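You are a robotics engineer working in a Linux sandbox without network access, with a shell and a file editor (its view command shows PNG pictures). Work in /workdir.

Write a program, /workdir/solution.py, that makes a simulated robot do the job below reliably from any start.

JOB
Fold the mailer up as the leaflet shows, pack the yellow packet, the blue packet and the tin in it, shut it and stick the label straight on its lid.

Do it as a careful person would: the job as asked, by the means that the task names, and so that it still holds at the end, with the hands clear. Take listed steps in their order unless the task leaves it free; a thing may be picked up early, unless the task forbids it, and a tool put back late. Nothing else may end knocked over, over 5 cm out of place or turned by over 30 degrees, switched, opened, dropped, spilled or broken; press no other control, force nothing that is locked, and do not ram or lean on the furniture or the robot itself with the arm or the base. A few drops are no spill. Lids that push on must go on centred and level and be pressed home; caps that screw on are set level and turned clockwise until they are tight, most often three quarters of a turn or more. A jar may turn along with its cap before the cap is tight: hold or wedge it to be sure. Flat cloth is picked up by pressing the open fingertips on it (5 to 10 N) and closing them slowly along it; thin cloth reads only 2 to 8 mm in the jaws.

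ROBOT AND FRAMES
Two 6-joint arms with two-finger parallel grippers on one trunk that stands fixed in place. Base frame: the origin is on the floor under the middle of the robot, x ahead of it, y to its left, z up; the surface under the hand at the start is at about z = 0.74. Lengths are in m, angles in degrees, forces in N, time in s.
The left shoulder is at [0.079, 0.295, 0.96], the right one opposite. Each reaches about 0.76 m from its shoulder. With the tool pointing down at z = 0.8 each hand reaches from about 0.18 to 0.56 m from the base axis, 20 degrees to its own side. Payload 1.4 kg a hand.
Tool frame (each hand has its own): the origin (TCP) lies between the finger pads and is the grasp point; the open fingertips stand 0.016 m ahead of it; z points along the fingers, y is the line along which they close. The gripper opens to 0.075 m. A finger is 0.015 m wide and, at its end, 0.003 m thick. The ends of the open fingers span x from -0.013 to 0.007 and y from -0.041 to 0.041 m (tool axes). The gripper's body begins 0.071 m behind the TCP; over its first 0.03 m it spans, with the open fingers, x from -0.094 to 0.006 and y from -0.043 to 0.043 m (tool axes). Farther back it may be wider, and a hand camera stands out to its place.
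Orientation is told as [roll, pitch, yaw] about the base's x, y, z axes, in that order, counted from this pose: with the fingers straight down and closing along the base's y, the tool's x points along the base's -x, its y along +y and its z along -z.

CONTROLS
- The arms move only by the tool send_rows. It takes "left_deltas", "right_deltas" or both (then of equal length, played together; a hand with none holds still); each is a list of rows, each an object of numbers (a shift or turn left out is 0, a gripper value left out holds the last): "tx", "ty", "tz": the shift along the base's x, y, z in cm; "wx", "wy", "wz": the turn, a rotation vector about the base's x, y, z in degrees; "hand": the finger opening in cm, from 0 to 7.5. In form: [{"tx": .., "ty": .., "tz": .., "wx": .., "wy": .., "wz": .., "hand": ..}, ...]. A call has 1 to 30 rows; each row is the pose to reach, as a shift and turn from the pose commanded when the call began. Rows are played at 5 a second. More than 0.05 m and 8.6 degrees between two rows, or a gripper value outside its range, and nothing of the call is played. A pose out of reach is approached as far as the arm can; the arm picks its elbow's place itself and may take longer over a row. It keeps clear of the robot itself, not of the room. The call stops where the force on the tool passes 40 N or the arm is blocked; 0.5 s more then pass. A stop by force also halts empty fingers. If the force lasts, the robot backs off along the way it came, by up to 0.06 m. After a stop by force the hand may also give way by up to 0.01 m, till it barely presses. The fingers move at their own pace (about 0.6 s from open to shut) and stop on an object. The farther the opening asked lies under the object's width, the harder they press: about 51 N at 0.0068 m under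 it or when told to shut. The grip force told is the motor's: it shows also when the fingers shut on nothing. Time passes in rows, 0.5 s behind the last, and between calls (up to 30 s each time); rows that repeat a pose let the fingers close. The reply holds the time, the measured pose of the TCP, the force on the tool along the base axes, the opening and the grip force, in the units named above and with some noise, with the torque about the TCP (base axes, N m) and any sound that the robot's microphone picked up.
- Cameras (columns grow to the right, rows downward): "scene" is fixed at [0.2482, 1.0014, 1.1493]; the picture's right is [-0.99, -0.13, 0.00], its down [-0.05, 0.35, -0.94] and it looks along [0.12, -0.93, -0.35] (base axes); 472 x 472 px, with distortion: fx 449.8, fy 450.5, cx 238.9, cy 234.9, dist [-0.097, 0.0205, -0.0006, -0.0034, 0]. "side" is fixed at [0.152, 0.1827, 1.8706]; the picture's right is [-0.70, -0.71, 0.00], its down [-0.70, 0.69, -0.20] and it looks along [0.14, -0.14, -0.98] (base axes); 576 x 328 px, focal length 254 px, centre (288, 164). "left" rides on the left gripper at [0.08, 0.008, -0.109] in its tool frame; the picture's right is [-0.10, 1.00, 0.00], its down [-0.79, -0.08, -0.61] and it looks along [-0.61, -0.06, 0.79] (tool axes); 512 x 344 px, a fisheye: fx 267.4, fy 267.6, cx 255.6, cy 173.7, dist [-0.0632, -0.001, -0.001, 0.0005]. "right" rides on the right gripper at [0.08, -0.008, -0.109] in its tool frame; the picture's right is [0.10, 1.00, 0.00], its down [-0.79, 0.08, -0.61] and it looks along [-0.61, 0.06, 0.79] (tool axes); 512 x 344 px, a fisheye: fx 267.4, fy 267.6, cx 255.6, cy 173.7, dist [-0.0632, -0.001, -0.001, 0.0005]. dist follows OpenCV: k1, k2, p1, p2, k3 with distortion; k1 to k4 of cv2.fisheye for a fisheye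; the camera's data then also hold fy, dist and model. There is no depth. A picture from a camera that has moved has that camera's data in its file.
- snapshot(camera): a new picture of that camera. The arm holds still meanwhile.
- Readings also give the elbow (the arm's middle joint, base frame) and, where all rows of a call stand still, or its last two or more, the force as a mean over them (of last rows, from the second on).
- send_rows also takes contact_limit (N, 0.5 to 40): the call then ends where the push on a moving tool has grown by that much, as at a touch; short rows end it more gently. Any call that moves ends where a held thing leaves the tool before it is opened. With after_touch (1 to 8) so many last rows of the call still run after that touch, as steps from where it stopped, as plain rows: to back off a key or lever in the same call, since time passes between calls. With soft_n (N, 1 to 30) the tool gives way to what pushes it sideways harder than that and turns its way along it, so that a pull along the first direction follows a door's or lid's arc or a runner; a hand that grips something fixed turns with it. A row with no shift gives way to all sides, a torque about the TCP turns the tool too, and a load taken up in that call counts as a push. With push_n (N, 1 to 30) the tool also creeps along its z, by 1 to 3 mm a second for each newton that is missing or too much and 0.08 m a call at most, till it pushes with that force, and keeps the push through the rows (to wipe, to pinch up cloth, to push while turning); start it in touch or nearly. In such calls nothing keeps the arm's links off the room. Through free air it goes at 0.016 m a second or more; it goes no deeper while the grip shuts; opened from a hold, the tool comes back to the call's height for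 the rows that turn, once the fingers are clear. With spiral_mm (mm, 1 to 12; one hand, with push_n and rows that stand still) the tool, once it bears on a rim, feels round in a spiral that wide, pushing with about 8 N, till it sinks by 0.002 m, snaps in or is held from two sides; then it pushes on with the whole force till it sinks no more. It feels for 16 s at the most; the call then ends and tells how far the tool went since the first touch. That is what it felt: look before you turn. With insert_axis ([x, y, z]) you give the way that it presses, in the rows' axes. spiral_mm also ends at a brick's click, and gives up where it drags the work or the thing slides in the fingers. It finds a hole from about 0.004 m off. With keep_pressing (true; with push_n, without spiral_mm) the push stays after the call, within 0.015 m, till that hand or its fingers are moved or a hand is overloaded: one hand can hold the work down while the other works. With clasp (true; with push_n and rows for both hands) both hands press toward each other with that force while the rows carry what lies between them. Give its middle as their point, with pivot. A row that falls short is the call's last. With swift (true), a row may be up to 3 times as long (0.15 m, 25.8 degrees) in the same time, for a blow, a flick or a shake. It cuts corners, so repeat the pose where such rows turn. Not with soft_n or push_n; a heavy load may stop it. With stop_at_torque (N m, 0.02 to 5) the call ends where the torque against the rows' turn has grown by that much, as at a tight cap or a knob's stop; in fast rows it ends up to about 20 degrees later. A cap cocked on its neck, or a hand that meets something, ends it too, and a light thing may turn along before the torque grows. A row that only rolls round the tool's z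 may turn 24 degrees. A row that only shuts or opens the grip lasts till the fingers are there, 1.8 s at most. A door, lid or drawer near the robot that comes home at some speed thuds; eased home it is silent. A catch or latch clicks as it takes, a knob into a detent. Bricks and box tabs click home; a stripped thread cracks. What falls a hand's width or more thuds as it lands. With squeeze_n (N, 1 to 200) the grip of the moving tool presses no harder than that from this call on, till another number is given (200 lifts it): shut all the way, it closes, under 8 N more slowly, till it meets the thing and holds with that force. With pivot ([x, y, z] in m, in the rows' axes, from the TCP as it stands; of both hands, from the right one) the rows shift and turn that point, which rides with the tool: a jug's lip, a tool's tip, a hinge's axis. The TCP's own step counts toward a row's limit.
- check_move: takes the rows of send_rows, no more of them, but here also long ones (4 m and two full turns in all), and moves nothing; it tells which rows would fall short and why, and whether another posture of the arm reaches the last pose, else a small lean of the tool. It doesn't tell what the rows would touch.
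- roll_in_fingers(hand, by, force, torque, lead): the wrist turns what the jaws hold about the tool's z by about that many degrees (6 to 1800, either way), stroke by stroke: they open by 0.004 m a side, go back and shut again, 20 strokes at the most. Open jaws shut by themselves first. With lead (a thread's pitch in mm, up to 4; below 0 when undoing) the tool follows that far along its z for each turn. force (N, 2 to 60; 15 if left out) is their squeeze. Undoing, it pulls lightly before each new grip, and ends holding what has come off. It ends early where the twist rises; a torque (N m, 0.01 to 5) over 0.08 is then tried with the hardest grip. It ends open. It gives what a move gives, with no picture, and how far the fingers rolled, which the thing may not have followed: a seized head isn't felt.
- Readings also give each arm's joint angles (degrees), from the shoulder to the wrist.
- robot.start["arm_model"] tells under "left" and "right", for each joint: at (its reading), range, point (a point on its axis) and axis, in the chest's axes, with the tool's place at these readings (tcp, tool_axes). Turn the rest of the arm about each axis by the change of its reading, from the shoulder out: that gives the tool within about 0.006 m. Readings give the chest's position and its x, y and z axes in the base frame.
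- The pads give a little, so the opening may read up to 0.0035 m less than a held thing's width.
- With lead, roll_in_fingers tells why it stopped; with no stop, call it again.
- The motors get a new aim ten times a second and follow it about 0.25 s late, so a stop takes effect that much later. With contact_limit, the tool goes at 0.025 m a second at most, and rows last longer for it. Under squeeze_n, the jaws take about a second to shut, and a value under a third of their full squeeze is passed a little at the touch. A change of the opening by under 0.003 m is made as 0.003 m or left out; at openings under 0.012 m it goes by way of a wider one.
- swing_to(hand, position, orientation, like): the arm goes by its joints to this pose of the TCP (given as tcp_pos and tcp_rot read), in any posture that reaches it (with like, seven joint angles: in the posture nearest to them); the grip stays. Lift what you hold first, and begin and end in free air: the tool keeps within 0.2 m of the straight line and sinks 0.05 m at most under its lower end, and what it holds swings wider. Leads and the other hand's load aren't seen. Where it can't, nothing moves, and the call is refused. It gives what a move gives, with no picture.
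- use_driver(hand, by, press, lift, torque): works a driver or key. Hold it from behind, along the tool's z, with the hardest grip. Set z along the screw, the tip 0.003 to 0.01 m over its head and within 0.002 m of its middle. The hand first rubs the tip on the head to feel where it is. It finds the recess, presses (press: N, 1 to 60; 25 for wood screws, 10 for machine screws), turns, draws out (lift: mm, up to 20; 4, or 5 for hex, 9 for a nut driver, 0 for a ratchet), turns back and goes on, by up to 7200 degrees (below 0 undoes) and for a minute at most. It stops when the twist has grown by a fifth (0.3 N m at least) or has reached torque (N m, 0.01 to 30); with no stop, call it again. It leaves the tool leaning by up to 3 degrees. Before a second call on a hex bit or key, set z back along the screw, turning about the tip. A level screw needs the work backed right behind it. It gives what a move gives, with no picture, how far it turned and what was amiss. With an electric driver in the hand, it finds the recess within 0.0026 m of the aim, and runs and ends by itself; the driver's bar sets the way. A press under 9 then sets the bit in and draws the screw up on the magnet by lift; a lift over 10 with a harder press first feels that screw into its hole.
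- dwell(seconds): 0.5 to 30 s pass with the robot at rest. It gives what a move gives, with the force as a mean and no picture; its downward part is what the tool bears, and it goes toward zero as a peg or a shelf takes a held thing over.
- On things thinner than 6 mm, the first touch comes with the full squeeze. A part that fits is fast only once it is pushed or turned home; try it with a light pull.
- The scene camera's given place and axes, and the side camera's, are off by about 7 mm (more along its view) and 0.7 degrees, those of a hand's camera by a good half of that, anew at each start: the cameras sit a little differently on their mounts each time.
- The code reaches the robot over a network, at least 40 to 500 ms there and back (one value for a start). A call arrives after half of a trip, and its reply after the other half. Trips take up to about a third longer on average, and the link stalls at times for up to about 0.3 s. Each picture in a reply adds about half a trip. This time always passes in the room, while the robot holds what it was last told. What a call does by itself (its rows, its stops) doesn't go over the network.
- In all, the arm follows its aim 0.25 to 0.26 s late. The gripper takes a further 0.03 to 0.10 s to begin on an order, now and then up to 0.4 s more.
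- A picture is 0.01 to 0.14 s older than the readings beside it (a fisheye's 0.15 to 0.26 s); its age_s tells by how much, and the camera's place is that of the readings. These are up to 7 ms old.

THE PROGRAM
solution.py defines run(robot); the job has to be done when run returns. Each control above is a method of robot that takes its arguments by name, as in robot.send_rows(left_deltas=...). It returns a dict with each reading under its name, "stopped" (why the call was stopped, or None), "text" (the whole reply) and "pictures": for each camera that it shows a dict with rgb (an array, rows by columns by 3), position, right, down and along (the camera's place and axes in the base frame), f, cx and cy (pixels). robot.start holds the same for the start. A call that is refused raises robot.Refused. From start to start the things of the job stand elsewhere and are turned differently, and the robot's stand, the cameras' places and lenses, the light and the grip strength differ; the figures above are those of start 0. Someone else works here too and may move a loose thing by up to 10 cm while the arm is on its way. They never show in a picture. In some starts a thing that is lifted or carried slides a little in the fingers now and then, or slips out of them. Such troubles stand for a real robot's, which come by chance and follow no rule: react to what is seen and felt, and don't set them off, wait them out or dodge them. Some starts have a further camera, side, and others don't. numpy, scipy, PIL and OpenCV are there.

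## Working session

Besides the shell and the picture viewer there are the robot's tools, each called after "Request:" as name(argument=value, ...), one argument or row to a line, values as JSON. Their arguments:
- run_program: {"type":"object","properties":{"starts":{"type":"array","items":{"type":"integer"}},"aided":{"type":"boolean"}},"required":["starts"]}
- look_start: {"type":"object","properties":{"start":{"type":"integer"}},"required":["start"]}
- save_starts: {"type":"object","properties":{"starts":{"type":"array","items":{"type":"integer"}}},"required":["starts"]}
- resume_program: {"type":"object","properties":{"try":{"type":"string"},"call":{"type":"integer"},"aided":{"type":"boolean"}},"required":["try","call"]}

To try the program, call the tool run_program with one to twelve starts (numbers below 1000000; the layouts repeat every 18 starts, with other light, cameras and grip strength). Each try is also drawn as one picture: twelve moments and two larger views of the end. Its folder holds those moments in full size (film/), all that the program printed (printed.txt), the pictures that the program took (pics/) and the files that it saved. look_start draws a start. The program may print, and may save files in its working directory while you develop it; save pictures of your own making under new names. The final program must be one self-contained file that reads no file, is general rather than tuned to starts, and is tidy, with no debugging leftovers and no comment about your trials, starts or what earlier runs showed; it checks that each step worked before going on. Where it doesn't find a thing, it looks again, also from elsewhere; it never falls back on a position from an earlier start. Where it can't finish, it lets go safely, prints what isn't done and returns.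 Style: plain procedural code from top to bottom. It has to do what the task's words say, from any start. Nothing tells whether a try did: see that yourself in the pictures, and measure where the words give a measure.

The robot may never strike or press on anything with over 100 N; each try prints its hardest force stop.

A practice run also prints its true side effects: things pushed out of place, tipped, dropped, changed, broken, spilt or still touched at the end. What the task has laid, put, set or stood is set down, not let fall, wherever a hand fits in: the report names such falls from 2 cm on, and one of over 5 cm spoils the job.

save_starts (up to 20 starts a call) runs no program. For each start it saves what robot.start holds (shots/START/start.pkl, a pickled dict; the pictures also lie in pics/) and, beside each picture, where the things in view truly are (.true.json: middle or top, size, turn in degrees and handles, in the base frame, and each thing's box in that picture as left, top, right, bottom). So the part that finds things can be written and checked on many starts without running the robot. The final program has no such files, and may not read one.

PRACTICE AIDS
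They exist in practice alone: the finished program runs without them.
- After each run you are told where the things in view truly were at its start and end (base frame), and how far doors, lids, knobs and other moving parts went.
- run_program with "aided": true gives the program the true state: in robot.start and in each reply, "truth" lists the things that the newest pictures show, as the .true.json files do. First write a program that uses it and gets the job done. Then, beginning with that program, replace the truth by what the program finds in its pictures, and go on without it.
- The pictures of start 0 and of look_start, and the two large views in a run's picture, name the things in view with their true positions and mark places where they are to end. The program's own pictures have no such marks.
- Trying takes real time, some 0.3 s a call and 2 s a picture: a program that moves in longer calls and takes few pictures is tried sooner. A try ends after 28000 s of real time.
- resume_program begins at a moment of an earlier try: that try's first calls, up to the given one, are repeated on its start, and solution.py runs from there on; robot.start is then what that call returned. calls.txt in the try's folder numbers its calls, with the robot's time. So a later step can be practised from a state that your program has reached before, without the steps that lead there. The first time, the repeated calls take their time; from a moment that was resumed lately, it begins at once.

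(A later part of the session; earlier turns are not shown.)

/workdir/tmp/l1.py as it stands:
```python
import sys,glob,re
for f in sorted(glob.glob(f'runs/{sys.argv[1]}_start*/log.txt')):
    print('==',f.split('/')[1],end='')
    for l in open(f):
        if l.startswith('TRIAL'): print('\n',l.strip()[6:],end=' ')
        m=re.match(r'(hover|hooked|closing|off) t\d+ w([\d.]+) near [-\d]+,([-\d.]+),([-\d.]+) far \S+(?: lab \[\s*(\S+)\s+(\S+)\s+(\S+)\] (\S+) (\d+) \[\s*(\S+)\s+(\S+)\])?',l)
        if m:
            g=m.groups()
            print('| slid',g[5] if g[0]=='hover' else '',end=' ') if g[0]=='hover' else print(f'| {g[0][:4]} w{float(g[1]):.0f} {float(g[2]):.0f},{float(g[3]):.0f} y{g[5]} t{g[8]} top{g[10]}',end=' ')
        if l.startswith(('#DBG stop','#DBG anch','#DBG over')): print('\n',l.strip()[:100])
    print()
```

Request:
run_program(
  starts=[267,204,270,275,277,280,271,278,282,283],
  aided=true,
)

```text
start 267: the program ran to its end; ended at 1075 s after 636 calls; force stops 0; side effects: none; picture: runs/093_start267/film.png
truly, at the start (base frame, m): mailer middle [0.491, 0.023, 0.741], turned -130.0 degrees; packet middle [0.343, 0.178, 0.748], turned 168.0 degrees; mailer inside top [0.494, 0.021, 0.743], turned -130.0 degrees; packet middle [0.421, 0.365, 0.748], turned 127.0 degrees; tin middle [0.603, 0.302, 0.748], turned 9.0 degrees; label middle [0.566, -0.299, 0.815], turned -123.0 degrees; mailer right wall top middle [0.384, -0.105, 0.741], turned to 0.0 degrees (shut 90.0, open 0.0); mailer right inner wall middle [0.359, -0.136, 0.741], turned to 0.0 degrees (shut 90.0, open 0.0); mailer right front ear middle [0.351, -0.005, 0.741], turned to -0.0 degrees (shut 90.0, open 0.0); mailer right outer wall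 middle [0.41, -0.075, 0.741], turned to -0.0 degrees (shut 90.0, open 0.0); mailer right back ear middle [0.488, -0.12, 0.741], turned to 0.0 degrees (shut 90.0, open 0.0); mailer front wall middle [0.422, 0.081, 0.741], turned to 0.0 degrees (shut 90.0, open 0.0); mailer left front ear middle [0.494, 0.166, 0.741], turned to -0.0 degrees (shut 90.0, open 0.0); mailer back wall middle [0.561, -0.035, 0.741], turned to -0.0 degrees (shut 90.0, open 0.0); mailer right lid wing middle [0.56, -0.173, 0.741], turned to 0.0 degrees (shut 90.0, open 0.0); mailer lid middle [0.629, -0.092, 0.741], turned to -0.0 degrees (shut 90.0, open 0.0)
truly, at the end (base frame, m): mailer middle [0.43, -0.062, 0.741], turned -81.0 degrees; packet middle [0.426, -0.058, 0.751], turned 100.0 degrees; mailer inside top [0.434, -0.061, 0.743], turned -81.0 degrees; packet middle [0.425, -0.061, 0.767], turned 100.0 degrees; tin middle [0.424, -0.058, 0.783], turned -79.0 degrees; label middle [0.433, -0.078, 0.814], turned -82.0 degrees; mailer right wall top middle [0.443, -0.149, 0.815], turned to 89.8 degrees (shut 90.0, open 0.0); mailer right front ear middle [0.413, -0.153, 0.777], turned to 89.5 degrees (shut 90.0, open 0.0); mailer right outer wall middle [0.444, -0.152, 0.778], turned to 89.6 degrees (shut 90.0, open 0.0); mailer right inner wall middle [0.443, -0.145, 0.779], turned to 89.6 degrees (shut 90.0, open 0.0); mailer right lid wing middle [0.444, -0.137, 0.785], turned to 97.1 degrees (shut 90.0, open 0.0); label feeder middle [0.598, -0.319, 0.777], turned -123.0 degrees; mailer right back ear middle [0.472, -0.144, 0.776], turned to 89.5 degrees (shut 90.0, open 0.0); mailer front wall middle [0.376, -0.07, 0.778], turned to 89.3 degrees (shut 90.0, open 0.0); mailer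 tuck flap middle [0.379, -0.07, 0.777], turned to 88.2 degrees (shut 90.0, open 0.0); mailer lid middle [0.43, -0.062, 0.812], turned to 91.5 degrees (shut 90.0, open 0.0)
truly, parts that move: mailer right wall top turns from 90 (shut) to 0 (open) degrees: 0 at the start, 0 to 91.4 on the way, 89.8 at the end; mailer right inner wall turns from 90 (shut) to 0 (open) degrees: 0 at the start, 0 to 110.8 on the way, 89.6 at the end; mailer right front ear turns from 90 (shut) to 0 (open) degrees: -0 at the start, -10.8 to 166.5 on the way, 89.5 at the end; mailer right outer wall turns from 90 (shut) to 0 (open) degrees: -0 at the start, -0.2 to 90.4 on the way, 89.6 at the end; mailer right back ear turns from 90 (shut) to 0 (open) degrees: 0 at the start, -7.2 to 161.2 on the way, 89.5 at the end; mailer front wall turns from 90 (shut) to 0 (open) degrees: 0 at the start, -0.1 to 141.7 on the way, 89.3 at the end; mailer left front ear turns from 90 (shut) to 0 (open) degrees: -0 at the start, -10.8 to 165.8 on the way, 89.5 at the end; mailer back wall turns from 90 (shut) to 0 (open) degrees: -0 at the start, -0 to 139.7 on the way, 91 at the end
['The mailer is folded, packed, shut and labelled.'] t 1074.3

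start 204: the program ran to its end; ended at 1054 s after 613 calls; force stops 0; side effects: none; picture: runs/093_start204/film.png
truly, at the start (base frame, m): mailer middle [0.408, -0.07, 0.741], turned -80.0 degrees; packet middle [0.382, 0.315, 0.748], turned 112.0 degrees; mailer inside top [0.412, -0.069, 0.743], turned -80.0 degrees; packet middle [0.492, 0.283, 0.748], turned -97.0 degrees; tin middle [0.547, 0.143, 0.748], turned -142.0 degrees; label middle [0.513, -0.341, 0.815], turned -91.0 degrees; mailer front wall middle [0.319, -0.085, 0.741], turned to -0.0 degrees (shut 90.0, open 0.0); mailer right front ear middle [0.34, -0.195, 0.741], turned to -0.0 degrees (shut 90.0, open 0.0); mailer left front ear middle [0.301, 0.025, 0.741], turned to -0.0 degrees (shut 90.0, open 0.0); mailer right outer wall middle [0.43, -0.196, 0.741], turned to -0.0 degrees (shut 90.0, open 0.0); mailer left inner wall middle [0.373, 0.133, 0.741], turned to 0.0 degrees (shut 90.0, open 0.0); mailer left outer wall middle [0.386, 0.056, 0.741], turned to -0.0 degrees (shut 90.0, open 0.0); mailer left wall top middle [0.38, 0.095, 0.741], turned to 0.0 degrees (shut 90.0, open 0.0); mailer back wall middle [0.498, -0.055, 0.741], turned to -0.0 degrees (shut 90.0, open 0.0); mailer right wall top middle [0.437, -0.235, 0.741], turned to 0.0 degrees (shut 90.0, open 0.0); mailer right back ear middle [0.515, -0.165, 0.741], turned to 0.0 degrees (shut 90.0, open 0.0)
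truly, at the end (base frame, m): mailer middle [0.45, -0.068, 0.741], turned -82.0 degrees; packet middle [0.447, -0.066, 0.751], turned 97.0 degrees; mailer inside top [0.454, -0.068, 0.743], turned -82.0 degrees; packet middle [0.445, -0.069, 0.767], turned 99.0 degrees; label middle [0.453, -0.084, 0.814], turned -82.0 degrees; label feeder middle [0.551, -0.342, 0.777], turned -91.0 degrees; mailer right wall top middle [0.462, -0.155, 0.815], turned to 89.3 degrees (shut 90.0, open 0.0); mailer right front ear middle [0.432, -0.159, 0.777], turned to 89.5 degrees (shut 90.0, open 0.0); mailer right outer wall middle [0.463, -0.159, 0.778], turned to 89.6 degrees (shut 90.0, open 0.0); mailer right inner wall middle [0.462, -0.152, 0.779], turned to 90.1 degrees (shut 90.0, open 0.0); mailer right lid wing middle [0.463, -0.143, 0.785], turned to 97.4 degrees (shut 90.0, open 0.0); mailer right back ear middle [0.491, -0.151, 0.776], turned to 89.5 degrees (shut 90.0, open 0.0); mailer front wall middle [0.396, -0.076, 0.778], turned to 89.3 degrees (shut 90.0, open 0.0); mailer tuck flap middle [0.399, -0.076, 0.777], turned to 88.2 degrees (shut 90.0, open 0.0); mailer lid middle [0.45, -0.068, 0.812], turned to 91.5 degrees (shut 90.0, open 0.0); mailer left wall top middle [0.438, 0.018, 0.815], turned to 87.8 degrees (shut 90.0, open 0.0)
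truly, parts that move: mailer front wall turns from 90 (shut) to 0 (open) degrees: -0 at the start, -0 to 141.2 on the way, 89.3 at the end; mailer right front ear turns from 90 (shut) to 0 (open) degrees: -0 at the start, -10.9 to 166.3 on the way, 89.5 at the end; mailer left front ear turns from 90 (shut) to 0 (open) degrees: -0 at the start, -10.9 to 166.4 on the way, 89.5 at the end; mailer right outer wall turns from 90 (shut) to 0 (open) degrees: -0 at the start, -0.2 to 90.4 on the way, 89.6 at the end; mailer left inner wall turns from 90 (shut) to 0 (open) degrees: 0 at the start, 0 to 111.4 on the way, 91.5 at the end; mailer left outer wall turns from 90 (shut) to 0 (open) degrees: -0 at the start, -0.2 to 90.4 on the way, 89.6 at the end; mailer left wall top turns from 90 (shut) to 0 (open) degrees: 0 at the start, 0 to 99.3 on the way, 87.8 at the end; mailer back wall turns from 90 (shut) to 0 (open) degrees: -0 at the start, -0 to 140.3 on the way, 91 at the end
['The mailer is folded, packed, shut and labelled.'] t 1053.9

start 270: the program ran to its end; ended at 1011 s after 602 calls; force stops 0; side effects: none; picture: runs/093_start270/film.png
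truly, at the start (base frame, m): mailer middle [0.37, -0.065, 0.741], turned -26.0 degrees; packet middle [0.37, 0.46, 0.748], turned -127.0 degrees; mailer inside top [0.372, -0.061, 0.743], turned -26.0 degrees; packet middle [0.317, 0.224, 0.748], turned 11.0 degrees; tin middle [0.525, 0.387, 0.748], turned 108.0 degrees; label middle [0.346, -0.384, 0.815], turned -119.0 degrees; mailer front wall middle [0.331, -0.145, 0.741], turned to 0.0 degrees (shut 90.0, open 0.0); mailer left front ear middle [0.231, -0.095, 0.741], turned to -0.0 degrees (shut 90.0, open 0.0); mailer left lid wing middle [0.354, 0.143, 0.741], turned to 0.0 degrees (shut 90.0, open 0.0); mailer left outer wall middle [0.256, -0.008, 0.741], turned to -0.0 degrees (shut 90.0, open 0.0); mailer tuck flap middle [0.487, 0.173, 0.741], turned to -0.0 degrees (shut 90.0, open 0.0); mailer back wall middle [0.41, 0.017, 0.741], turned to -0.0 degrees (shut 90.0, open 0.0); mailer right front ear middle [0.431, -0.194, 0.741], turned to -0.0 degrees (shut 90.0, open 0.0); mailer left wall top middle [0.22, 0.009, 0.741], turned to -0.0 degrees (shut 90.0, open 0.0); mailer right outer wall middle [0.485, -0.121, 0.741], turned to -0.0 degrees (shut 90.0, open 0.0); mailer left back ear middle [0.31, 0.065, 0.741], turned to 0.0 degrees (shut 90.0, open 0.0)
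truly, at the end (base frame, m): mailer middle [0.456, -0.05, 0.741], turned -82.0 degrees; packet middle [0.453, -0.048, 0.751], turned 100.0 degrees; mailer inside top [0.46, -0.049, 0.743], turned -82.0 degrees; packet middle [0.453, -0.05, 0.767], turned -80.0 degrees; tin middle [0.45, -0.046, 0.783], turned -79.0 degrees; label middle [0.474, -0.064, 0.815], turned -82.0 degrees; label feeder middle [0.379, -0.402, 0.777], turned -119.0 degrees; mailer right wall top middle [0.469, -0.137, 0.815], turned to 88.8 degrees (shut 90.0, open 0.0); mailer right outer wall middle [0.469, -0.14, 0.778], turned to 89.6 degrees (shut 90.0, open 0.0); mailer right inner wall middle [0.468, -0.133, 0.779], turned to 90.7 degrees (shut 90.0, open 0.0); mailer right lid wing middle [0.469, -0.124, 0.785], turned to 98.2 degrees (shut 90.0, open 0.0); mailer right back ear middle [0.498, -0.132, 0.776], turned to 89.5 degrees (shut 90.0, open 0.0); mailer front wall middle [0.402, -0.058, 0.778], turned to 89.3 degrees (shut 90.0, open 0.0); mailer tuck flap middle [0.405, -0.057, 0.777], turned to 88.2 degrees (shut 90.0, open 0.0); mailer lid middle [0.456, -0.05, 0.812], turned to 91.5 degrees (shut 90.0, open 0.0); mailer left wall top middle [0.443, 0.037, 0.815], turned to 88.8 degrees (shut 90.0, open 0.0)
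truly, parts that move: mailer front wall turns from 90 (shut) to 0 (open) degrees: 0 at the start, 0 to 141.1 on the way, 89.3 at the end; mailer left front ear turns from 90 (shut) to 0 (open) degrees: -0 at the start, -12.1 to 165.8 on the way, 89.5 at the end; mailer left lid wing turns from 90 (shut) to 0 (open) degrees: 0 at the start, -0.6 to 158 on the way, 90.3 at the end; mailer left outer wall turns from 90 (shut) to 0 (open) degrees: -0 at the start, -0.2 to 90.4 on the way, 89.6 at the end; mailer tuck flap turns from 90 (shut) to 0 (open) degrees: -0 at the start, -0 to 141.2 on the way, 88.2 at the end; mailer back wall turns from 90 (shut) to 0 (open) degrees: -0 at the start, -0 to 140.5 on the way, 91 at the end; mailer right front ear turns from 90 (shut) to 0 (open) degrees: -0 at the start, -12.1 to 166 on the way, 89.5 at the end; mailer left wall top turns from 90 (shut) to 0 (open) degrees: -0 at the start, -0 to 98.7 on the way, 88.8 at the end
['The mailer is folded, packed, shut and labelled.'] t 1010.2

start 275: the program ran to its end; ended at 1010 s after 594 calls; force stops 0; side effects: none; picture: runs/093_start275/film.png
truly, at the start (base frame, m): mailer middle [0.397, -0.002, 0.741], turned 6.0 degrees; packet middle [0.563, 0.312, 0.748], turned 127.0 degrees; mailer inside top [0.397, 0.002, 0.743], turned 6.0 degrees; packet middle [0.331, 0.41, 0.748], turned 55.0 degrees; tin middle [0.487, 0.504, 0.748], turned 121.0 degrees; label middle [0.266, -0.317, 0.815], turned -97.0 degrees; label feeder middle [0.304, -0.322, 0.777], turned -97.0 degrees; mailer tuck flap middle [0.369, 0.261, 0.741], turned to -0.0 degrees (shut 90.0, open 0.0); mailer left lid wing middle [0.272, 0.164, 0.741], turned to 0.0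 degrees (shut 90.0, open 0.0); mailer lid middle [0.378, 0.176, 0.741], turned to -0.0 degrees (shut 90.0, open 0.0); mailer left back ear middle [0.277, 0.074, 0.741], turned to 0.0 degrees (shut 90.0, open 0.0); mailer back wall middle [0.388, 0.088, 0.741], turned to -0.0 degrees (shut 90.0, open 0.0); mailer right lid wing middle [0.484, 0.187, 0.741], turned to 0.0 degrees (shut 90.0, open 0.0); mailer left front ear middle [0.296, -0.103, 0.741], turned to -0.0 degrees (shut 90.0, open 0.0); mailer front wall middle [0.407, -0.092, 0.741], turned to 0.0 degrees (shut 90.0, open 0.0); mailer right back ear middle [0.499, 0.098, 0.741], turned to 0.0 degrees (shut 90.0, open 0.0)
truly, at the end (base frame, m): mailer middle [0.443, -0.063, 0.741], turned -81.0 degrees; packet middle [0.437, -0.064, 0.751], turned 100.0 degrees; mailer inside top [0.447, -0.063, 0.743], turned -81.0 degrees; tin middle [0.434, -0.059, 0.783], turned -80.0 degrees; label middle [0.447, -0.077, 0.814], turned -82.0 degrees; label feeder middle [0.304, -0.322, 0.777], turned -97.0 degrees; mailer right wall top middle [0.456, -0.15, 0.814], turned to 91.5 degrees (shut 90.0, open 0.0); mailer right front ear middle [0.426, -0.154, 0.777], turned to 89.5 degrees (shut 90.0, open 0.0); mailer right outer wall middle [0.456, -0.153, 0.778], turned to 89.6 degrees (shut 90.0, open 0.0); mailer right inner wall middle [0.455, -0.146, 0.778], turned to 88.0 degrees (shut 90.0, open 0.0); mailer right lid wing middle [0.456, -0.138, 0.785], turned to 98.1 degrees (shut 90.0, open 0.0); mailer right back ear middle [0.485, -0.145, 0.776], turned to 89.5 degrees (shut 90.0, open 0.0); mailer front wall middle [0.389, -0.071, 0.778], turned to 89.3 degrees (shut 90.0, open 0.0); mailer tuck flap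 middle [0.392, -0.071, 0.777], turned to 88.2 degrees (shut 90.0, open 0.0); mailer lid middle [0.443, -0.063, 0.812], turned to 91.5 degrees (shut 90.0, open 0.0); mailer left wall top middle [0.43, 0.024, 0.815], turned to 88.5 degrees (shut 90.0, open 0.0)
truly, parts that move: mailer tuck flap turns from 90 (shut) to 0 (open) degrees: -0 at the start, -0 to 142.1 on the way, 88.2 at the end; mailer left lid wing turns from 90 (shut) to 0 (open) degrees: 0 at the start, -0.6 to 161.7 on the way, 92.4 at the end; mailer lid turns from 90 (shut) to 0 (open) degrees: -0 at the start, -52.6 to 91.5 on the way, 91.5 at the end; mailer left back ear turns from 90 (shut) to 0 (open) degrees: 0 at the start, -10.9 to 165.2 on the way, 89.5 at the end; mailer back wall turns from 90 (shut) to 0 (open) degrees: -0 at the start, -0 to 141.5 on the way, 91 at the end; mailer right lid wing turns from 90 (shut) to 0 (open) degrees: 0 at the start, 0 to 171.7 on the way, 98.1 at the end; mailer left front ear turns from 90 (shut) to 0 (open) degrees: -0 at the start, -11.3 to 166.1 on the way, 89.5 at the end; mailer front wall turns from 90 (shut) to 0 (open) degrees: 0 at the start, 0 to 141.8 on the way, 89.3 at the end
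['The mailer is folded, packed, shut and labelled.'] t 1009.8

start 277: the program ran to its end; ended at 1334 s after 645 calls; force stops 0; side effects: none; picture: runs/093_start277/film.png
truly, at the start (base frame, m): mailer middle [0.32, 0.102, 0.741], turned -121.0 degrees; packet middle [0.284, 0.443, 0.748], turned 44.0 degrees; mailer inside top [0.324, 0.1, 0.743], turned -121.0 degrees; packet middle [0.414, 0.453, 0.748], turned -63.0 degrees; tin middle [0.598, 0.262, 0.748], turned -149.0 degrees; label middle [0.261, -0.335, 0.815], turned -97.0 degrees; mailer right outer wall middle [0.255, -0.007, 0.741], turned to -0.0 degrees (shut 90.0, open 0.0); mailer right wall top middle [0.234, -0.042, 0.741], turned to 0.0 degrees (shut 90.0, open 0.0); mailer right back ear middle [0.339, -0.039, 0.741], turned to 0.0 degrees (shut 90.0, open 0.0); mailer right inner wall middle [0.214, -0.075, 0.741], turned to 0.0 degrees (shut 90.0, open 0.0); mailer left front ear middle [0.301, 0.243, 0.741], turned to -0.0 degrees (shut 90.0, open 0.0); mailer right front ear middle [0.187, 0.052, 0.741], turned to -0.0 degrees (shut 90.0, open 0.0); mailer left wall top middle [0.406, 0.246, 0.741], turned to 0.0 degrees (shut 90.0, open 0.0); mailer back wall middle [0.398, 0.055, 0.741], turned to -0.0 degrees (shut 90.0, open 0.0); mailer left outer wall middle [0.386, 0.211, 0.741], turned to -0.0 degrees (shut 90.0, open 0.0); mailer right lid wing middle [0.419, -0.081, 0.741], turned to 0.0 degrees (shut 90.0, open 0.0)
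truly, at the end (base frame, m): mailer middle [0.448, -0.045, 0.741], turned -70.0 degrees; packet middle [0.443, -0.049, 0.751], turned -68.0 degrees; mailer inside top [0.452, -0.044, 0.743], turned -70.0 degrees; packet middle [0.445, -0.049, 0.767], turned 112.0 degrees; tin middle [0.446, -0.05, 0.783], turned 112.0 degrees; label middle [0.456, -0.055, 0.814], turned -70.0 degrees; label feeder middle [0.298, -0.34, 0.777], turned -97.0 degrees; mailer right front ear middle [0.45, -0.138, 0.777], turned to 89.5 degrees (shut 90.0, open 0.0); mailer right wall top middle [0.478, -0.128, 0.815], turned to 88.9 degrees (shut 90.0, open 0.0); mailer right outer wall middle [0.479, -0.131, 0.778], turned to 89.6 degrees (shut 90.0, open 0.0); mailer right inner wall middle [0.477, -0.124, 0.779], turned to 90.5 degrees (shut 90.0, open 0.0); mailer right lid wing middle [0.477, -0.117, 0.785], turned to 95.1 degrees (shut 90.0, open 0.0); mailer front wall middle [0.397, -0.064, 0.778], turned to 89.3 degrees (shut 90.0, open 0.0); mailer tuck flap middle [0.4, -0.063, 0.777], turned to 88.2 degrees (shut 90.0, open 0.0); mailer lid middle [0.449, -0.045, 0.812], turned to 91.5 degrees (shut 90.0, open 0.0); mailer left wall top middle [0.419, 0.037, 0.815], turned to 88.3 degrees (shut 90.0, open 0.0)
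truly, parts that move: mailer right outer wall turns from 90 (shut) to 0 (open) degrees: -0 at the start, -0.2 to 90.4 on the way, 89.6 at the end; mailer right wall top turns from 90 (shut) to 0 (open) degrees: 0 at the start, 0 to 91.3 on the way, 88.9 at the end; mailer right back ear turns from 90 (shut) to 0 (open) degrees: 0 at the start, -10.4 to 164.3 on the way, 89.5 at the end; mailer right inner wall turns from 90 (shut) to 0 (open) degrees: 0 at the start, 0 to 106.7 on the way, 90.5 at the end; mailer left front ear turns from 90 (shut) to 0 (open) degrees: -0 at the start, -11.4 to 166 on the way, 89.5 at the end; mailer right front ear turns from 90 (shut) to 0 (open) degrees: -0 at the start, -11.4 to 166.6 on the way, 89.5 at the end; mailer left wall top turns from 90 (shut) to 0 (open) degrees: 0 at the start, 0 to 98.9 on the way, 88.3 at the end; mailer back wall turns from 90 (shut) to 0 (open) degrees: -0 at the start, -0.1 to 141.2 on the way, 91 at the end
['The mailer is folded, packed, shut and labelled.'] t 1332.2

start 280: the program ran to its end; ended at 1139 s after 601 calls; force stops 0; side effects: none; picture: runs/093_start280/film.png
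truly, at the start (base frame, m): mailer middle [0.318, 0.043, 0.741], turned -89.0 degrees; packet middle [0.545, 0.334, 0.748], turned -162.0 degrees; mailer inside top [0.322, 0.043, 0.743], turned -89.0 degrees; packet middle [0.431, 0.455, 0.748], turned -149.0 degrees; tin middle [0.568, 0.235, 0.748], turned 177.0 degrees; label middle [0.268, -0.288, 0.815], turned -102.0 degrees; mailer left inner wall middle [0.315, 0.249, 0.741], turned to 0.0 degrees (shut 90.0, open 0.0); mailer left wall top middle [0.315, 0.21, 0.741], turned to 0.0 degrees (shut 90.0, open 0.0); mailer right front ear middle [0.23, -0.07, 0.741], turned to -0.0 degrees (shut 90.0, open 0.0); mailer right outer wall middle [0.32, -0.085, 0.741], turned to -0.0 degrees (shut 90.0, open 0.0); mailer left outer wall middle [0.316, 0.17, 0.741], turned to -0.0 degrees (shut 90.0, open 0.0); mailer front wall middle [0.228, 0.041, 0.741], turned to -0.0 degrees (shut 90.0, open 0.0); mailer right wall top middle [0.32, -0.125, 0.741], turned to 0.0 degrees (shut 90.0, open 0.0); mailer left front ear middle [0.227, 0.153, 0.741], turned to -0.0 degrees (shut 90.0, open 0.0); mailer left back ear middle [0.405, 0.155, 0.741], turned to 0.0 degrees (shut 90.0, open 0.0); mailer right inner wall middle [0.321, -0.164, 0.741], turned to 0.0 degrees (shut 90.0, open 0.0)
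truly, at the end (base frame, m): mailer middle [0.433, -0.07, 0.741], turned -82.0 degrees; packet middle [0.428, -0.072, 0.751], turned 101.0 degrees; packet middle [0.427, -0.068, 0.767], turned 101.0 degrees; label middle [0.435, -0.086, 0.814], turned -83.0 degrees; label feeder middle [0.305, -0.296, 0.777], turned -102.0 degrees; mailer right wall top middle [0.444, -0.157, 0.815], turned to 89.7 degrees (shut 90.0, open 0.0); mailer right front ear middle [0.414, -0.161, 0.777], turned to 89.5 degrees (shut 90.0, open 0.0); mailer right outer wall middle [0.445, -0.16, 0.778], turned to 89.6 degrees (shut 90.0, open 0.0); mailer right inner wall middle [0.444, -0.153, 0.779], turned to 89.7 degrees (shut 90.0, open 0.0); mailer right lid wing middle [0.445, -0.147, 0.785], turned to 94.3 degrees (shut 90.0, open 0.0); mailer front wall middle [0.379, -0.077, 0.778], turned to 89.3 degrees (shut 90.0, open 0.0); mailer tuck flap middle [0.382, -0.077, 0.777], turned to 88.2 degrees (shut 90.0, open 0.0); mailer lid middle [0.433, -0.07, 0.812], turned to 91.5 degrees (shut 90.0, open 0.0); mailer left wall top middle [0.421, 0.017, 0.815], turned to 88.1 degrees (shut 90.0, open 0.0)
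truly, parts that move: mailer left inner wall turns from 90 (shut) to 0 (open) degrees: 0 at the start, 0 to 112 on the way, 91.3 at the end; mailer left wall top turns from 90 (shut) to 0 (open) degrees: 0 at the start, 0 to 99.2 on the way, 88.1 at the end; mailer right front ear turns from 90 (shut) to 0 (open) degrees: -0 at the start, -14 to 166 on the way, 89.5 at the end; mailer right outer wall turns from 90 (shut) to 0 (open) degrees: -0 at the start, -0.1 to 90.4 on the way, 89.6 at the end; mailer left outer wall turns from 90 (shut) to 0 (open) degrees: -0 at the start, -0.1 to 90.4 on the way, 89.6 at the end; mailer front wall turns from 90 (shut) to 0 (open) degrees: -0 at the start, -0 to 142.5 on the way, 89.3 at the end; mailer right wall top turns from 90 (shut) to 0 (open) degrees: 0 at the start, 0 to 98.3 on the way, 89.7 at the end; mailer left front ear turns from 90 (shut) to 0 (open) degrees: -0 at the start, -14 to 166 on the way, 89.5 at the end
['The mailer is folded, packed, shut and labelled.'] t 1137.4

start 271: the program ran to its end; ended at 1119 s after 656 calls; force stops 0; side effects: none; picture: runs/093_start271/film.png
truly, at the start (base frame, m): mailer middle [0.428, -0.019, 0.741], turned 129.0 degrees; packet middle [0.575, 0.229, 0.748], turned 47.0 degrees; mailer inside top [0.425, -0.021, 0.743], turned 129.0 degrees; packet middle [0.498, 0.407, 0.748], turned -64.0 degrees; tin middle [0.38, 0.412, 0.748], turned 82.0 degrees; label middle [0.472, -0.419, 0.815], turned -124.0 degrees; mailer right inner wall middle [0.297, 0.141, 0.741], turned to 0.0 degrees (shut 90.0, open 0.0); mailer right wall top middle [0.321, 0.111, 0.741], turned to 0.0 degrees (shut 90.0, open 0.0); label feeder middle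 [0.503, -0.44, 0.777], turned -124.0 degrees; mailer right front ear middle [0.426, 0.124, 0.741], turned to -0.0 degrees (shut 90.0, open 0.0); mailer right outer wall middle [0.347, 0.08, 0.741], turned to -0.0 degrees (shut 90.0, open 0.0); mailer right back ear middle [0.288, 0.011, 0.741], turned to 0.0 degrees (shut 90.0, open 0.0); mailer front wall middle [0.497, 0.039, 0.741], turned to 0.0 degrees (shut 90.0, open 0.0); mailer left lid wing middle [0.357, -0.214, 0.741], turned to 0.0 degrees (shut 90.0, open 0.0); mailer back wall middle [0.358, -0.076, 0.741], turned to -0.0 degrees (shut 90.0, open 0.0); mailer right lid wing middle [0.222, -0.05, 0.741], turned to 0.0 degrees (shut 90.0, open 0.0)
truly, at the end (base frame, m): mailer middle [0.445, -0.051, 0.741], turned -81.0 degrees; packet middle [0.441, -0.047, 0.751], turned -81.0 degrees; mailer inside top [0.449, -0.05, 0.743], turned -81.0 degrees; packet middle [0.439, -0.052, 0.767], turned -81.0 degrees; tin middle [0.439, -0.052, 0.783], turned -81.0 degrees; label middle [0.452, -0.065, 0.814], turned -81.0 degrees; label feeder middle [0.503, -0.44, 0.777], turned -124.0 degrees; mailer right wall top middle [0.459, -0.137, 0.815], turned to 89.1 degrees (shut 90.0, open 0.0); mailer right outer wall middle [0.459, -0.141, 0.778], turned to 89.6 degrees (shut 90.0, open 0.0); mailer right inner wall middle [0.458, -0.134, 0.779], turned to 90.4 degrees (shut 90.0, open 0.0); mailer right lid wing middle [0.459, -0.125, 0.785], turned to 98.2 degrees (shut 90.0, open 0.0); mailer right back ear middle [0.488, -0.133, 0.776], turned to 89.5 degrees (shut 90.0, open 0.0); mailer front wall middle [0.391, -0.059, 0.778], turned to 89.3 degrees (shut 90.0, open 0.0); mailer tuck flap middle [0.394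, -0.059, 0.777], turned to 88.2 degrees (shut 90.0, open 0.0); mailer lid middle [0.445, -0.051, 0.812], turned to 91.5 degrees (shut 90.0, open 0.0)
truly, parts that move: mailer right inner wall turns from 90 (shut) to 0 (open) degrees: 0 at the start, 0 to 108.3 on the way, 90.4 at the end; mailer right wall top turns from 90 (shut) to 0 (open) degrees: 0 at the start, 0 to 92.5 on the way, 89.1 at the end; mailer right front ear turns from 90 (shut) to 0 (open) degrees: -0 at the start, -9.4 to 166.4 on the way, 89.5 at the end; mailer right outer wall turns from 90 (shut) to 0 (open) degrees: -0 at the start, -0.2 to 90.4 on the way, 89.6 at the end; mailer right back ear turns from 90 (shut) to 0 (open) degrees: 0 at the start, -8.8 to 164.1 on the way, 89.5 at the end; mailer front wall turns from 90 (shut) to 0 (open) degrees: 0 at the start, 0 to 140.8 on the way, 89.3 at the end; mailer left lid wing turns from 90 (shut) to 0 (open) degrees: 0 at the start, -1.3 to 167.2 on the way, 95.6 at the end; mailer back wall turns from 90 (shut) to 0 (open) degrees: -0 at the start, -0.1 to 140.5 on the way, 91 at the end
['The mailer is folded, packed, shut and labelled.'] t 1118.6

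start 278: the program ran to its end; ended at 1163 s after 656 calls; force stops 0; side effects: none; picture: runs/093_start278/film.png
truly, at the start (base frame, m): mailer middle [0.429, 0.017, 0.741], turned -66.0 degrees; packet middle [0.655, 0.414, 0.748], turned -53.0 degrees; mailer inside top [0.433, 0.018, 0.743], turned -66.0 degrees; packet middle [0.39, 0.353, 0.748], turned 107.0 degrees; tin middle [0.636, 0.297, 0.748], turned -7.0 degrees; label middle [0.314, -0.349, 0.815], turned -78.0 degrees; mailer left inner wall middle [0.346, 0.206, 0.741], turned to 0.0 degrees (shut 90.0, open 0.0); mailer front wall middle [0.347, -0.019, 0.741], turned to -0.0 degrees (shut 90.0, open 0.0); mailer left wall top middle [0.362, 0.17, 0.741], turned to 0.0 degrees (shut 90.0, open 0.0); mailer right front ear middle [0.392, -0.121, 0.741], turned to -0.0 degrees (shut 90.0, open 0.0); mailer left front ear middle [0.303, 0.083, 0.741], turned to -0.0 degrees (shut 90.0, open 0.0); mailer left outer wall middle [0.378, 0.134, 0.741], turned to -0.0 degrees (shut 90.0, open 0.0); mailer left back ear middle [0.466, 0.155, 0.741], turned to 0.0 degrees (shut 90.0, open 0.0); mailer right outer wall middle [0.48, -0.1, 0.741], turned to -0.0 degrees (shut 90.0, open 0.0); mailer left lid wing middle [0.55, 0.186, 0.741], turned to 0.0 degrees (shut 90.0, open 0.0); mailer right wall top middle [0.496, -0.136, 0.741], turned to 0.0 degrees (shut 90.0, open 0.0)
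truly, at the end (base frame, m): mailer middle [0.451, -0.044, 0.741], turned -72.0 degrees; packet middle [0.441, -0.042, 0.751], turned -68.0 degrees; packet middle [0.442, -0.042, 0.767], turned -68.0 degrees; tin middle [0.441, -0.044, 0.783], turned -70.0 degrees; label middle [0.455, -0.055, 0.814], turned -72.0 degrees; label feeder middle [0.351, -0.341, 0.777], turned -78.0 degrees; mailer right wall top middle [0.478, -0.127, 0.815], turned to 88.6 degrees (shut 90.0, open 0.0); mailer right outer wall middle [0.479, -0.131, 0.778], turned to 89.6 degrees (shut 90.0, open 0.0); mailer right inner wall middle [0.477, -0.124, 0.779], turned to 90.9 degrees (shut 90.0, open 0.0); mailer right lid wing middle [0.477, -0.116, 0.785], turned to 97.3 degrees (shut 90.0, open 0.0); mailer right back ear middle [0.506, -0.118, 0.776], turned to 89.5 degrees (shut 90.0, open 0.0); mailer front wall middle [0.399, -0.061, 0.778], turned to 89.3 degrees (shut 90.0, open 0.0); mailer tuck flap middle [0.402, -0.06, 0.777], turned to 88.2 degrees (shut 90.0, open 0.0); mailer lid middle [0.451, -0.044, 0.812], turned to 91.5 degrees (shut 90.0, open 0.0); mailer left wall top middle [0.424, 0.039, 0.815], turned to 88.7 degrees (shut 90.0, open 0.0)
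truly, parts that move: mailer left inner wall turns from 90 (shut) to 0 (open) degrees: 0 at the start, 0 to 105.3 on the way, 90.7 at the end; mailer front wall turns from 90 (shut) to 0 (open) degrees: -0 at the start, -0 to 140.8 on the way, 89.3 at the end; mailer left wall top turns from 90 (shut) to 0 (open) degrees: 0 at the start, 0 to 99.2 on the way, 88.7 at the end; mailer right front ear turns from 90 (shut) to 0 (open) degrees: -0 at the start, -10.1 to 165.7 on the way, 89.5 at the end; mailer left front ear turns from 90 (shut) to 0 (open) degrees: -0 at the start, -10.1 to 166.6 on the way, 89.5 at the end; mailer left outer wall turns from 90 (shut) to 0 (open) degrees: -0 at the start, -0.1 to 90.4 on the way, 89.6 at the end; mailer left back ear turns from 90 (shut) to 0 (open) degrees: 0 at the start, -8 to 164.3 on the way, 89.5 at the end; mailer right outer wall turns from 90 (shut) to 0 (open) degrees: -0 at the start, -0.1 to 90.4 on the way, 89.6 at the end
['The mailer is folded, packed, shut and labelled.'] t 1162.0

start 282: the program ran to its end; ended at 765 s after 465 calls; force stops 0; side effects: none; picture: runs/093_start282/film.png
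truly, at the start (base frame, m): mailer middle [0.479, 0.087, 0.741], turned 94.0 degrees; packet middle [0.342, 0.298, 0.748], turned 53.0 degrees; mailer inside top [0.475, 0.087, 0.743], turned 94.0 degrees; packet middle [0.609, 0.45, 0.748], turned -10.0 degrees; tin middle [0.614, 0.371, 0.748], turned -1.0 degrees; label middle [0.418, -0.37, 0.815], turned -119.0 degrees; mailer left lid wing middle [0.308, -0.031, 0.741], turned to 0.0 degrees (shut 90.0, open 0.0); mailer lid middle [0.3, 0.075, 0.741], turned to -0.0 degrees (shut 90.0, open 0.0); mailer tuck flap middle [0.215, 0.07, 0.741], turned to -0.0 degrees (shut 90.0, open 0.0); mailer left back ear middle [0.398, -0.03, 0.741], turned to 0.0 degrees (shut 90.0, open 0.0); mailer back wall middle [0.389, 0.081, 0.741], turned to -0.0 degrees (shut 90.0, open 0.0); mailer right lid wing middle [0.294, 0.182, 0.741], turned to 0.0 degrees (shut 90.0, open 0.0); mailer left outer wall middle [0.488, -0.04, 0.741], turned to -0.0 degrees (shut 90.0, open 0.0); mailer left wall top middle [0.49, -0.08, 0.741], turned to 0.0 degrees (shut 90.0, open 0.0); mailer right back ear middle [0.383, 0.192, 0.741], turned to 0.0 degrees (shut 90.0, open 0.0); mailer left inner wall middle [0.493, -0.119, 0.741], turned to 0.0 degrees (shut 90.0, open 0.0)
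truly, at the end (base frame, m): mailer middle [0.411, 0.083, 0.741], turned -84.0 degrees; packet middle [0.414, 0.089, 0.751], turned -84.0 degrees; packet middle [0.543, 0.458, 0.748], turned -7.0 degrees; tin middle [0.407, 0.529, 0.748], turned 75.0 degrees; label middle [0.418, -0.37, 0.815], turned -119.0 degrees; label feeder middle [0.451, -0.389, 0.777], turned -119.0 degrees; mailer left lid wing middle [0.476, 0.197, 0.862], turned to -0.8 degrees (shut 90.0, open 0.0); mailer left wall top middle [0.402, 0.171, 0.815], turned to 87.7 degrees (shut 90.0, open 0.0); mailer left front ear middle [0.372, 0.167, 0.777], turned to 89.5 degrees (shut 90.0, open 0.0); mailer left outer wall middle [0.402, 0.174, 0.778], turned to 89.6 degrees (shut 90.0, open 0.0); mailer left inner wall middle [0.403, 0.167, 0.779], turned to 91.7 degrees (shut 90.0, open 0.0); mailer left back ear middle [0.433, 0.174, 0.777], turned to 89.5 degrees (shut 90.0, open 0.0); mailer tuck flap middle [0.521, 0.095, 0.941], turned to 0.6 degrees (shut 90.0, open 0.0); mailer lid middle [0.487, 0.091, 0.862], turned to -22.9 degrees (shut 90.0, open 0.0); mailer front wall middle [0.358, 0.078, 0.778], turned to 89.7 degrees (shut 90.0, open 0.0); mailer back wall middle [0.466, 0.089, 0.778], turned to 89.1 degrees (shut 90.0, open 0.0)
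truly, parts that move: mailer left lid wing turns from 90 (shut) to 0 (open) degrees: 0 at the start, -0.9 to 1.2 on the way, -0.8 at the end; mailer lid turns from 90 (shut) to 0 (open) degrees: -0 at the start, -49.5 to 10.9 on the way, -22.9 at the end; mailer tuck flap turns from 90 (shut) to 0 (open) degrees: -0 at the start, -0 to 3.7 on the way, 0.6 at the end; mailer left back ear turns from 90 (shut) to 0 (open) degrees: 0 at the start, -8 to 166.1 on the way, 89.5 at the end; mailer back wall turns from 90 (shut) to 0 (open) degrees: -0 at the start, -0.1 to 140.1 on the way, 89.1 at the end; mailer right lid wing turns from 90 (shut) to 0 (open) degrees: 0 at the start, 0 to 0.1 on the way, 0.1 at the end; mailer left outer wall turns from 90 (shut) to 0 (open) degrees: -0 at the start, -0.1 to 90.4 on the way, 89.6 at the end; mailer left wall top turns from 90 (shut) to 0 (open) degrees: 0 at the start, 0 to 99.2 on the way, 87.7 at the end
["Stopped because the blue packet could not be picked up. Not done: packing, the lid's flaps, shutting, the label."] t 764.9

start 283: the program ran to its end; ended at 961 s after 460 calls; force stops 0; side effects: none; picture: runs/093_start283/film.png
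truly, at the start (base frame, m): mailer middle [0.481, 0.046, 0.741], turned -42.0 degrees; packet middle [0.341, 0.412, 0.748], turned 53.0 degrees; mailer inside top [0.484, 0.049, 0.743], turned -42.0 degrees; packet middle [0.449, 0.464, 0.748], turned -72.0 degrees; tin middle [0.644, 0.4, 0.748], turned -127.0 degrees; label middle [0.399, -0.279, 0.815], turned -112.0 degrees; mailer left front ear middle [0.339, 0.056, 0.741], turned to -0.0 degrees (shut 90.0, open 0.0); mailer front wall middle [0.42, -0.02, 0.741], turned to 0.0 degrees (shut 90.0, open 0.0); mailer left outer wall middle [0.387, 0.132, 0.741], turned to -0.0 degrees (shut 90.0, open 0.0); mailer left wall top middle [0.358, 0.159, 0.741], turned to 0.0 degrees (shut 90.0, open 0.0); mailer left inner wall middle [0.329, 0.186, 0.741], turned to 0.0 degrees (shut 90.0, open 0.0); mailer right front ear middle [0.503, -0.095, 0.741], turned to -0.0 degrees (shut 90.0, open 0.0); mailer left back ear middle [0.459, 0.187, 0.741], turned to 0.0 degrees (shut 90.0, open 0.0); label feeder middle [0.434, -0.293, 0.777], turned -112.0 degrees; mailer right outer wall middle [0.575, -0.04, 0.741], turned to -0.0 degrees (shut 90.0, open 0.0); mailer back wall middle [0.542, 0.113, 0.741], turned to -0.0 degrees (shut 90.0, open 0.0)
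truly, at the end (base frame, m): mailer middle [0.411, 0.094, 0.741], turned -82.0 degrees; packet middle [0.414, 0.095, 0.751], turned -83.0 degrees; mailer inside top [0.415, 0.094, 0.743], turned -82.0 degrees; packet middle [0.335, 0.562, 0.748], turned -119.0 degrees; tin middle [0.479, 0.5, 0.748], turned -119.0 degrees; label middle [0.399, -0.279, 0.815], turned -112.0 degrees; label feeder middle [0.434, -0.293, 0.777], turned -112.0 degrees; mailer left lid wing middle [0.473, 0.209, 0.862], turned to -1.0 degrees (shut 90.0, open 0.0); mailer left wall top middle [0.399, 0.18, 0.815], turned to 88.7 degrees (shut 90.0, open 0.0); mailer left front ear middle [0.37, 0.176, 0.777], turned to 89.5 degrees (shut 90.0, open 0.0); mailer left outer wall middle [0.399, 0.184, 0.778], turned to 89.6 degrees (shut 90.0, open 0.0); mailer left inner wall middle [0.4, 0.177, 0.779], turned to 90.7 degrees (shut 90.0, open 0.0); mailer left back ear middle [0.43, 0.184, 0.777], turned to 89.5 degrees (shut 90.0, open 0.0); mailer tuck flap middle [0.521, 0.108, 0.941], turned to 0.7 degrees (shut 90.0, open 0.0); mailer lid middle [0.487, 0.104, 0.862], turned to -22.9 degrees (shut 90.0, open 0.0); mailer front wall middle [0.357, 0.086, 0.778], turned to 89.9 degrees (shut 90.0, open 0.0)
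truly, parts that move: mailer left front ear turns from 90 (shut) to 0 (open) degrees: -0 at the start, -12.8 to 165.9 on the way, 89.5 at the end; mailer front wall turns from 90 (shut) to 0 (open) degrees: 0 at the start, 0 to 141.6 on the way, 89.9 at the end; mailer left outer wall turns from 90 (shut) to 0 (open) degrees: -0 at the start, -0.1 to 90.4 on the way, 89.6 at the end; mailer left wall top turns from 90 (shut) to 0 (open) degrees: 0 at the start, 0 to 98.9 on the way, 88.7 at the end; mailer left inner wall turns from 90 (shut) to 0 (open) degrees: 0 at the start, 0 to 111 on the way, 90.7 at the end; mailer right front ear turns from 90 (shut) to 0 (open) degrees: -0 at the start, -12.8 to 166.8 on the way, 89.5 at the end; mailer left back ear turns from 90 (shut) to 0 (open) degrees: 0 at the start, -7.4 to 162.3 on the way, 89.5 at the end; mailer right outer wall turns from 90 (shut) to 0 (open) degrees: -0 at the start, -0.1 to 90.4 on the way, 89.6 at the end
["Stopped because the blue packet could not be picked up. Not done: packing, the lid's flaps, shutting, the label."] t 960.8
```

```bash
cd /workdir
for s in 282 283; do sed -n '/DBG inject/,$p' runs/093_start$s/log.txt | cut -c1-90 | head -12; done; grep -h "DBG slide" runs/093*/log.txt | awk '{printf "%s/%.0f ",$(NF-1),$NF}' | cut -c1-1500; echo; for f in runs/093*/log.txt; do echo $f $(grep -h "DBG again\|anchored\|wide search\|unchanged\|DBG stop" $f | cut -c6-45 | tr '\n' ';'); done; python3 tmp/l1.py 093 | grep slid | cut -c1-200; grep -h "^label pressed" runs/093*/log.txt | cut -c24-; grep -h "DBG spots" runs/093*/log.txt | awk '{printf "%.2f ",$3}'
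```

```text
#DBG inject 0.042
see blue packet [  0.611   0.458 170.754] err 5,3,0.1
#DBG hook blue packet 32
see blue packet [  0.611   0.459 170.91 ] err 5,4,0.3
#DBG way 0.4203298470131432 50 2.5
see tin [ 0.405  0.533 75.256] err 1,-2,-0.4
see blue packet [  0.544   0.466 173.541] err 4,4,-0.1
see blue packet [  0.545   0.465 173.367] err 5,3,-0.2
see blue packet [  0.545   0.465 173.118] err 6,3,-0.5
see blue packet [  0.545   0.465 173.157] err 6,3,-0.4
see blue packet [  0.545   0.465 173.29 ] err 5,3,-0.3
see blue packet [  0.545   0.465 172.875] err 5,3,-0.7
#DBG inject -0.042
see blue packet [ 0.341  0.566 60.422] err -4,-7,0.4
see tin [ 0.48   0.503 59.931] err -3,-11,-0.1
see tin [ 0.48   0.499 59.421] err 0,-9,-0.6
see blue packet [ 0.34   0.563 60.101] err -1,-6,0.1
see tin [ 0.479  0.499 59.534] err 0,-10,-0.5
see blue packet [ 0.34   0.563 60.255] err -1,-6,0.3
see tin [ 0.48   0.499 59.744] err -0,-10,-0.3
see blue packet [ 0.34   0.563 60.101] err -1,-6,0.1
see tin [ 0.48   0.499 59.744] err -0,-9,-0.3
see blue packet [ 0.341  0.563 59.744] err -1,-6,-0.3
see tin [ 0.48   0.499 59.621] err -0,-9,-0.4
692/-2 640/-6 571/-3 846/-2 819/-3 721/0 791/-2 771/-3 667/-4 650/-3 619/-3 655/-7 695/0 679/-1 730/-2 919/1 871/1 707/6 820/-1 772/-1 685/-2 675/-2 649/-11 661/0 727/-4 561/-6 436/-1 865/-4 815/-3 591/4 771/-4 758/-4 599/-3 695/-4 666/-4 664/-1 625/-2 449/-1 599/-1 931/3 900/2 478/11 774/-3 736/-3 473/-3 643/-1 643/-2 687/-1 373/-2 709/-3 875/-1 855/-1 666/5 815/-2 785/-2 556/-5 672/-4 601/-2 639/-1 789/-3 425/-3 639/4 905/0 872/0 643/4 775/-1 733/-1 688/-3 684/3 641/-9 673/-5 385/-4 753/-5 559/-2 973/1 932/0 552/12 817/-1 782/-2 533/-2 743/0 749/-13 754/-1 715/1 753/1 715/1 926/1 886/1 747/3 850/0 813/-1 707/-1 715/0 673/2 689/2 530/-1 628/-2 922/0 878/-1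 536/8 568/-32 364/-2 445/0 925/1 896/0 332/5 

runs/093_start204/log.txt
runs/093_start267/log.txt
runs/093_start270/log.txt
runs/093_start271/log.txt
runs/093_start275/log.txt
runs/093_start277/log.txt unchanged? 0.8961661341853036 0.89245585;again the right side flap could not be l;
runs/093_start278/log.txt unchanged? 0.4507042253521127 0.87160493;again the front wall could not be raised;
runs/093_start280/log.txt
runs/093_start282/log.txt
runs/093_start283/log.txt stop ['left'] row 4 (row 4: joint 4 at i;
| slid 0. | hook w38 -34,5 y3. t0 top19. | clos w19 -32,5 y4. t0 top21. | off w0 24,108 y34. t68 top125. 
== 093_start267| slid 0. | hook w38 -32,1 y1. t0 top16. | clos w19 -29,6 y4. t0 top22. | off w0 28,108 y35. t67 top125. 
== 093_start270| slid 0. | hook w38 -29,7 y4. t0 top22. | clos w20 -30,7 y7. t14 top22. | off w0 25,107 y36. t67 top121. 
== 093_start271| slid 0. | hook w38 -31,5 y4. t0 top21. | clos w19 -31,6 y4. t0 top21. | off w0 23,108 y33. t67 top123. 
== 093_start275| slid 0. | hook w52 -27,9 y6. t0 top25. | clos w20 -29,10 y5. t0 top24. | off w0 28,110 y32. t75 top127. 
== 093_start277| slid 0. | hook w57 -27,11 y5. t0 top25. | clos w20 -28,11 y5. t0 top24. | off w0 26,110 y29. t77 top125. 
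== 093_start278| slid 0. | hook w38 -26,5 y4. t0 top21. | clos w20 -27,5 y4. t0 top21. | off w0 27,108 y32. t67 top125. 
== 093_start280| slid 0. | hook w43 -29,8 y4. t0 top23. | clos w21 -28,9 y5. t0 top24. | off w0 25,109 y34. t69 top125. 
00 [0.453, -0.084, 0.814] [16.  1. 74.] yaw -82.0/-82 tilt 3 [0.812, 0.816]
00 [0.433, -0.078, 0.814] [16.  0. 74.] yaw -82.0/-81 tilt 3 [0.812, 0.816]
00 [0.474, -0.064, 0.815] [16. 16. 75.] yaw -82.0/-82 tilt 3 [0.812, 0.817]
00 [0.452, -0.065, 0.814] [15.  5. 74.] yaw -81.0/-81 tilt 3 [0.812, 0.816]
00 [0.447, -0.077, 0.814] [14.  2. 74.] yaw -82.0/-81 tilt 3 [0.812, 0.816]
00 [0.456, -0.055, 0.814] [12.  4. 74.] yaw -70.0/-70 tilt 3 [0.812, 0.816]
00 [0.455, -0.055, 0.814] [12.  0. 74.] yaw -72.0/-72 tilt 3 [0.812, 0.816]
00 [0.435, -0.086, 0.814] [16. -0. 74.] yaw -83.0/-82 tilt 3 [0.812, 0.816]
0.41 0.39 0.45 0.44 0.45 0.46 0.42 0.37 
```

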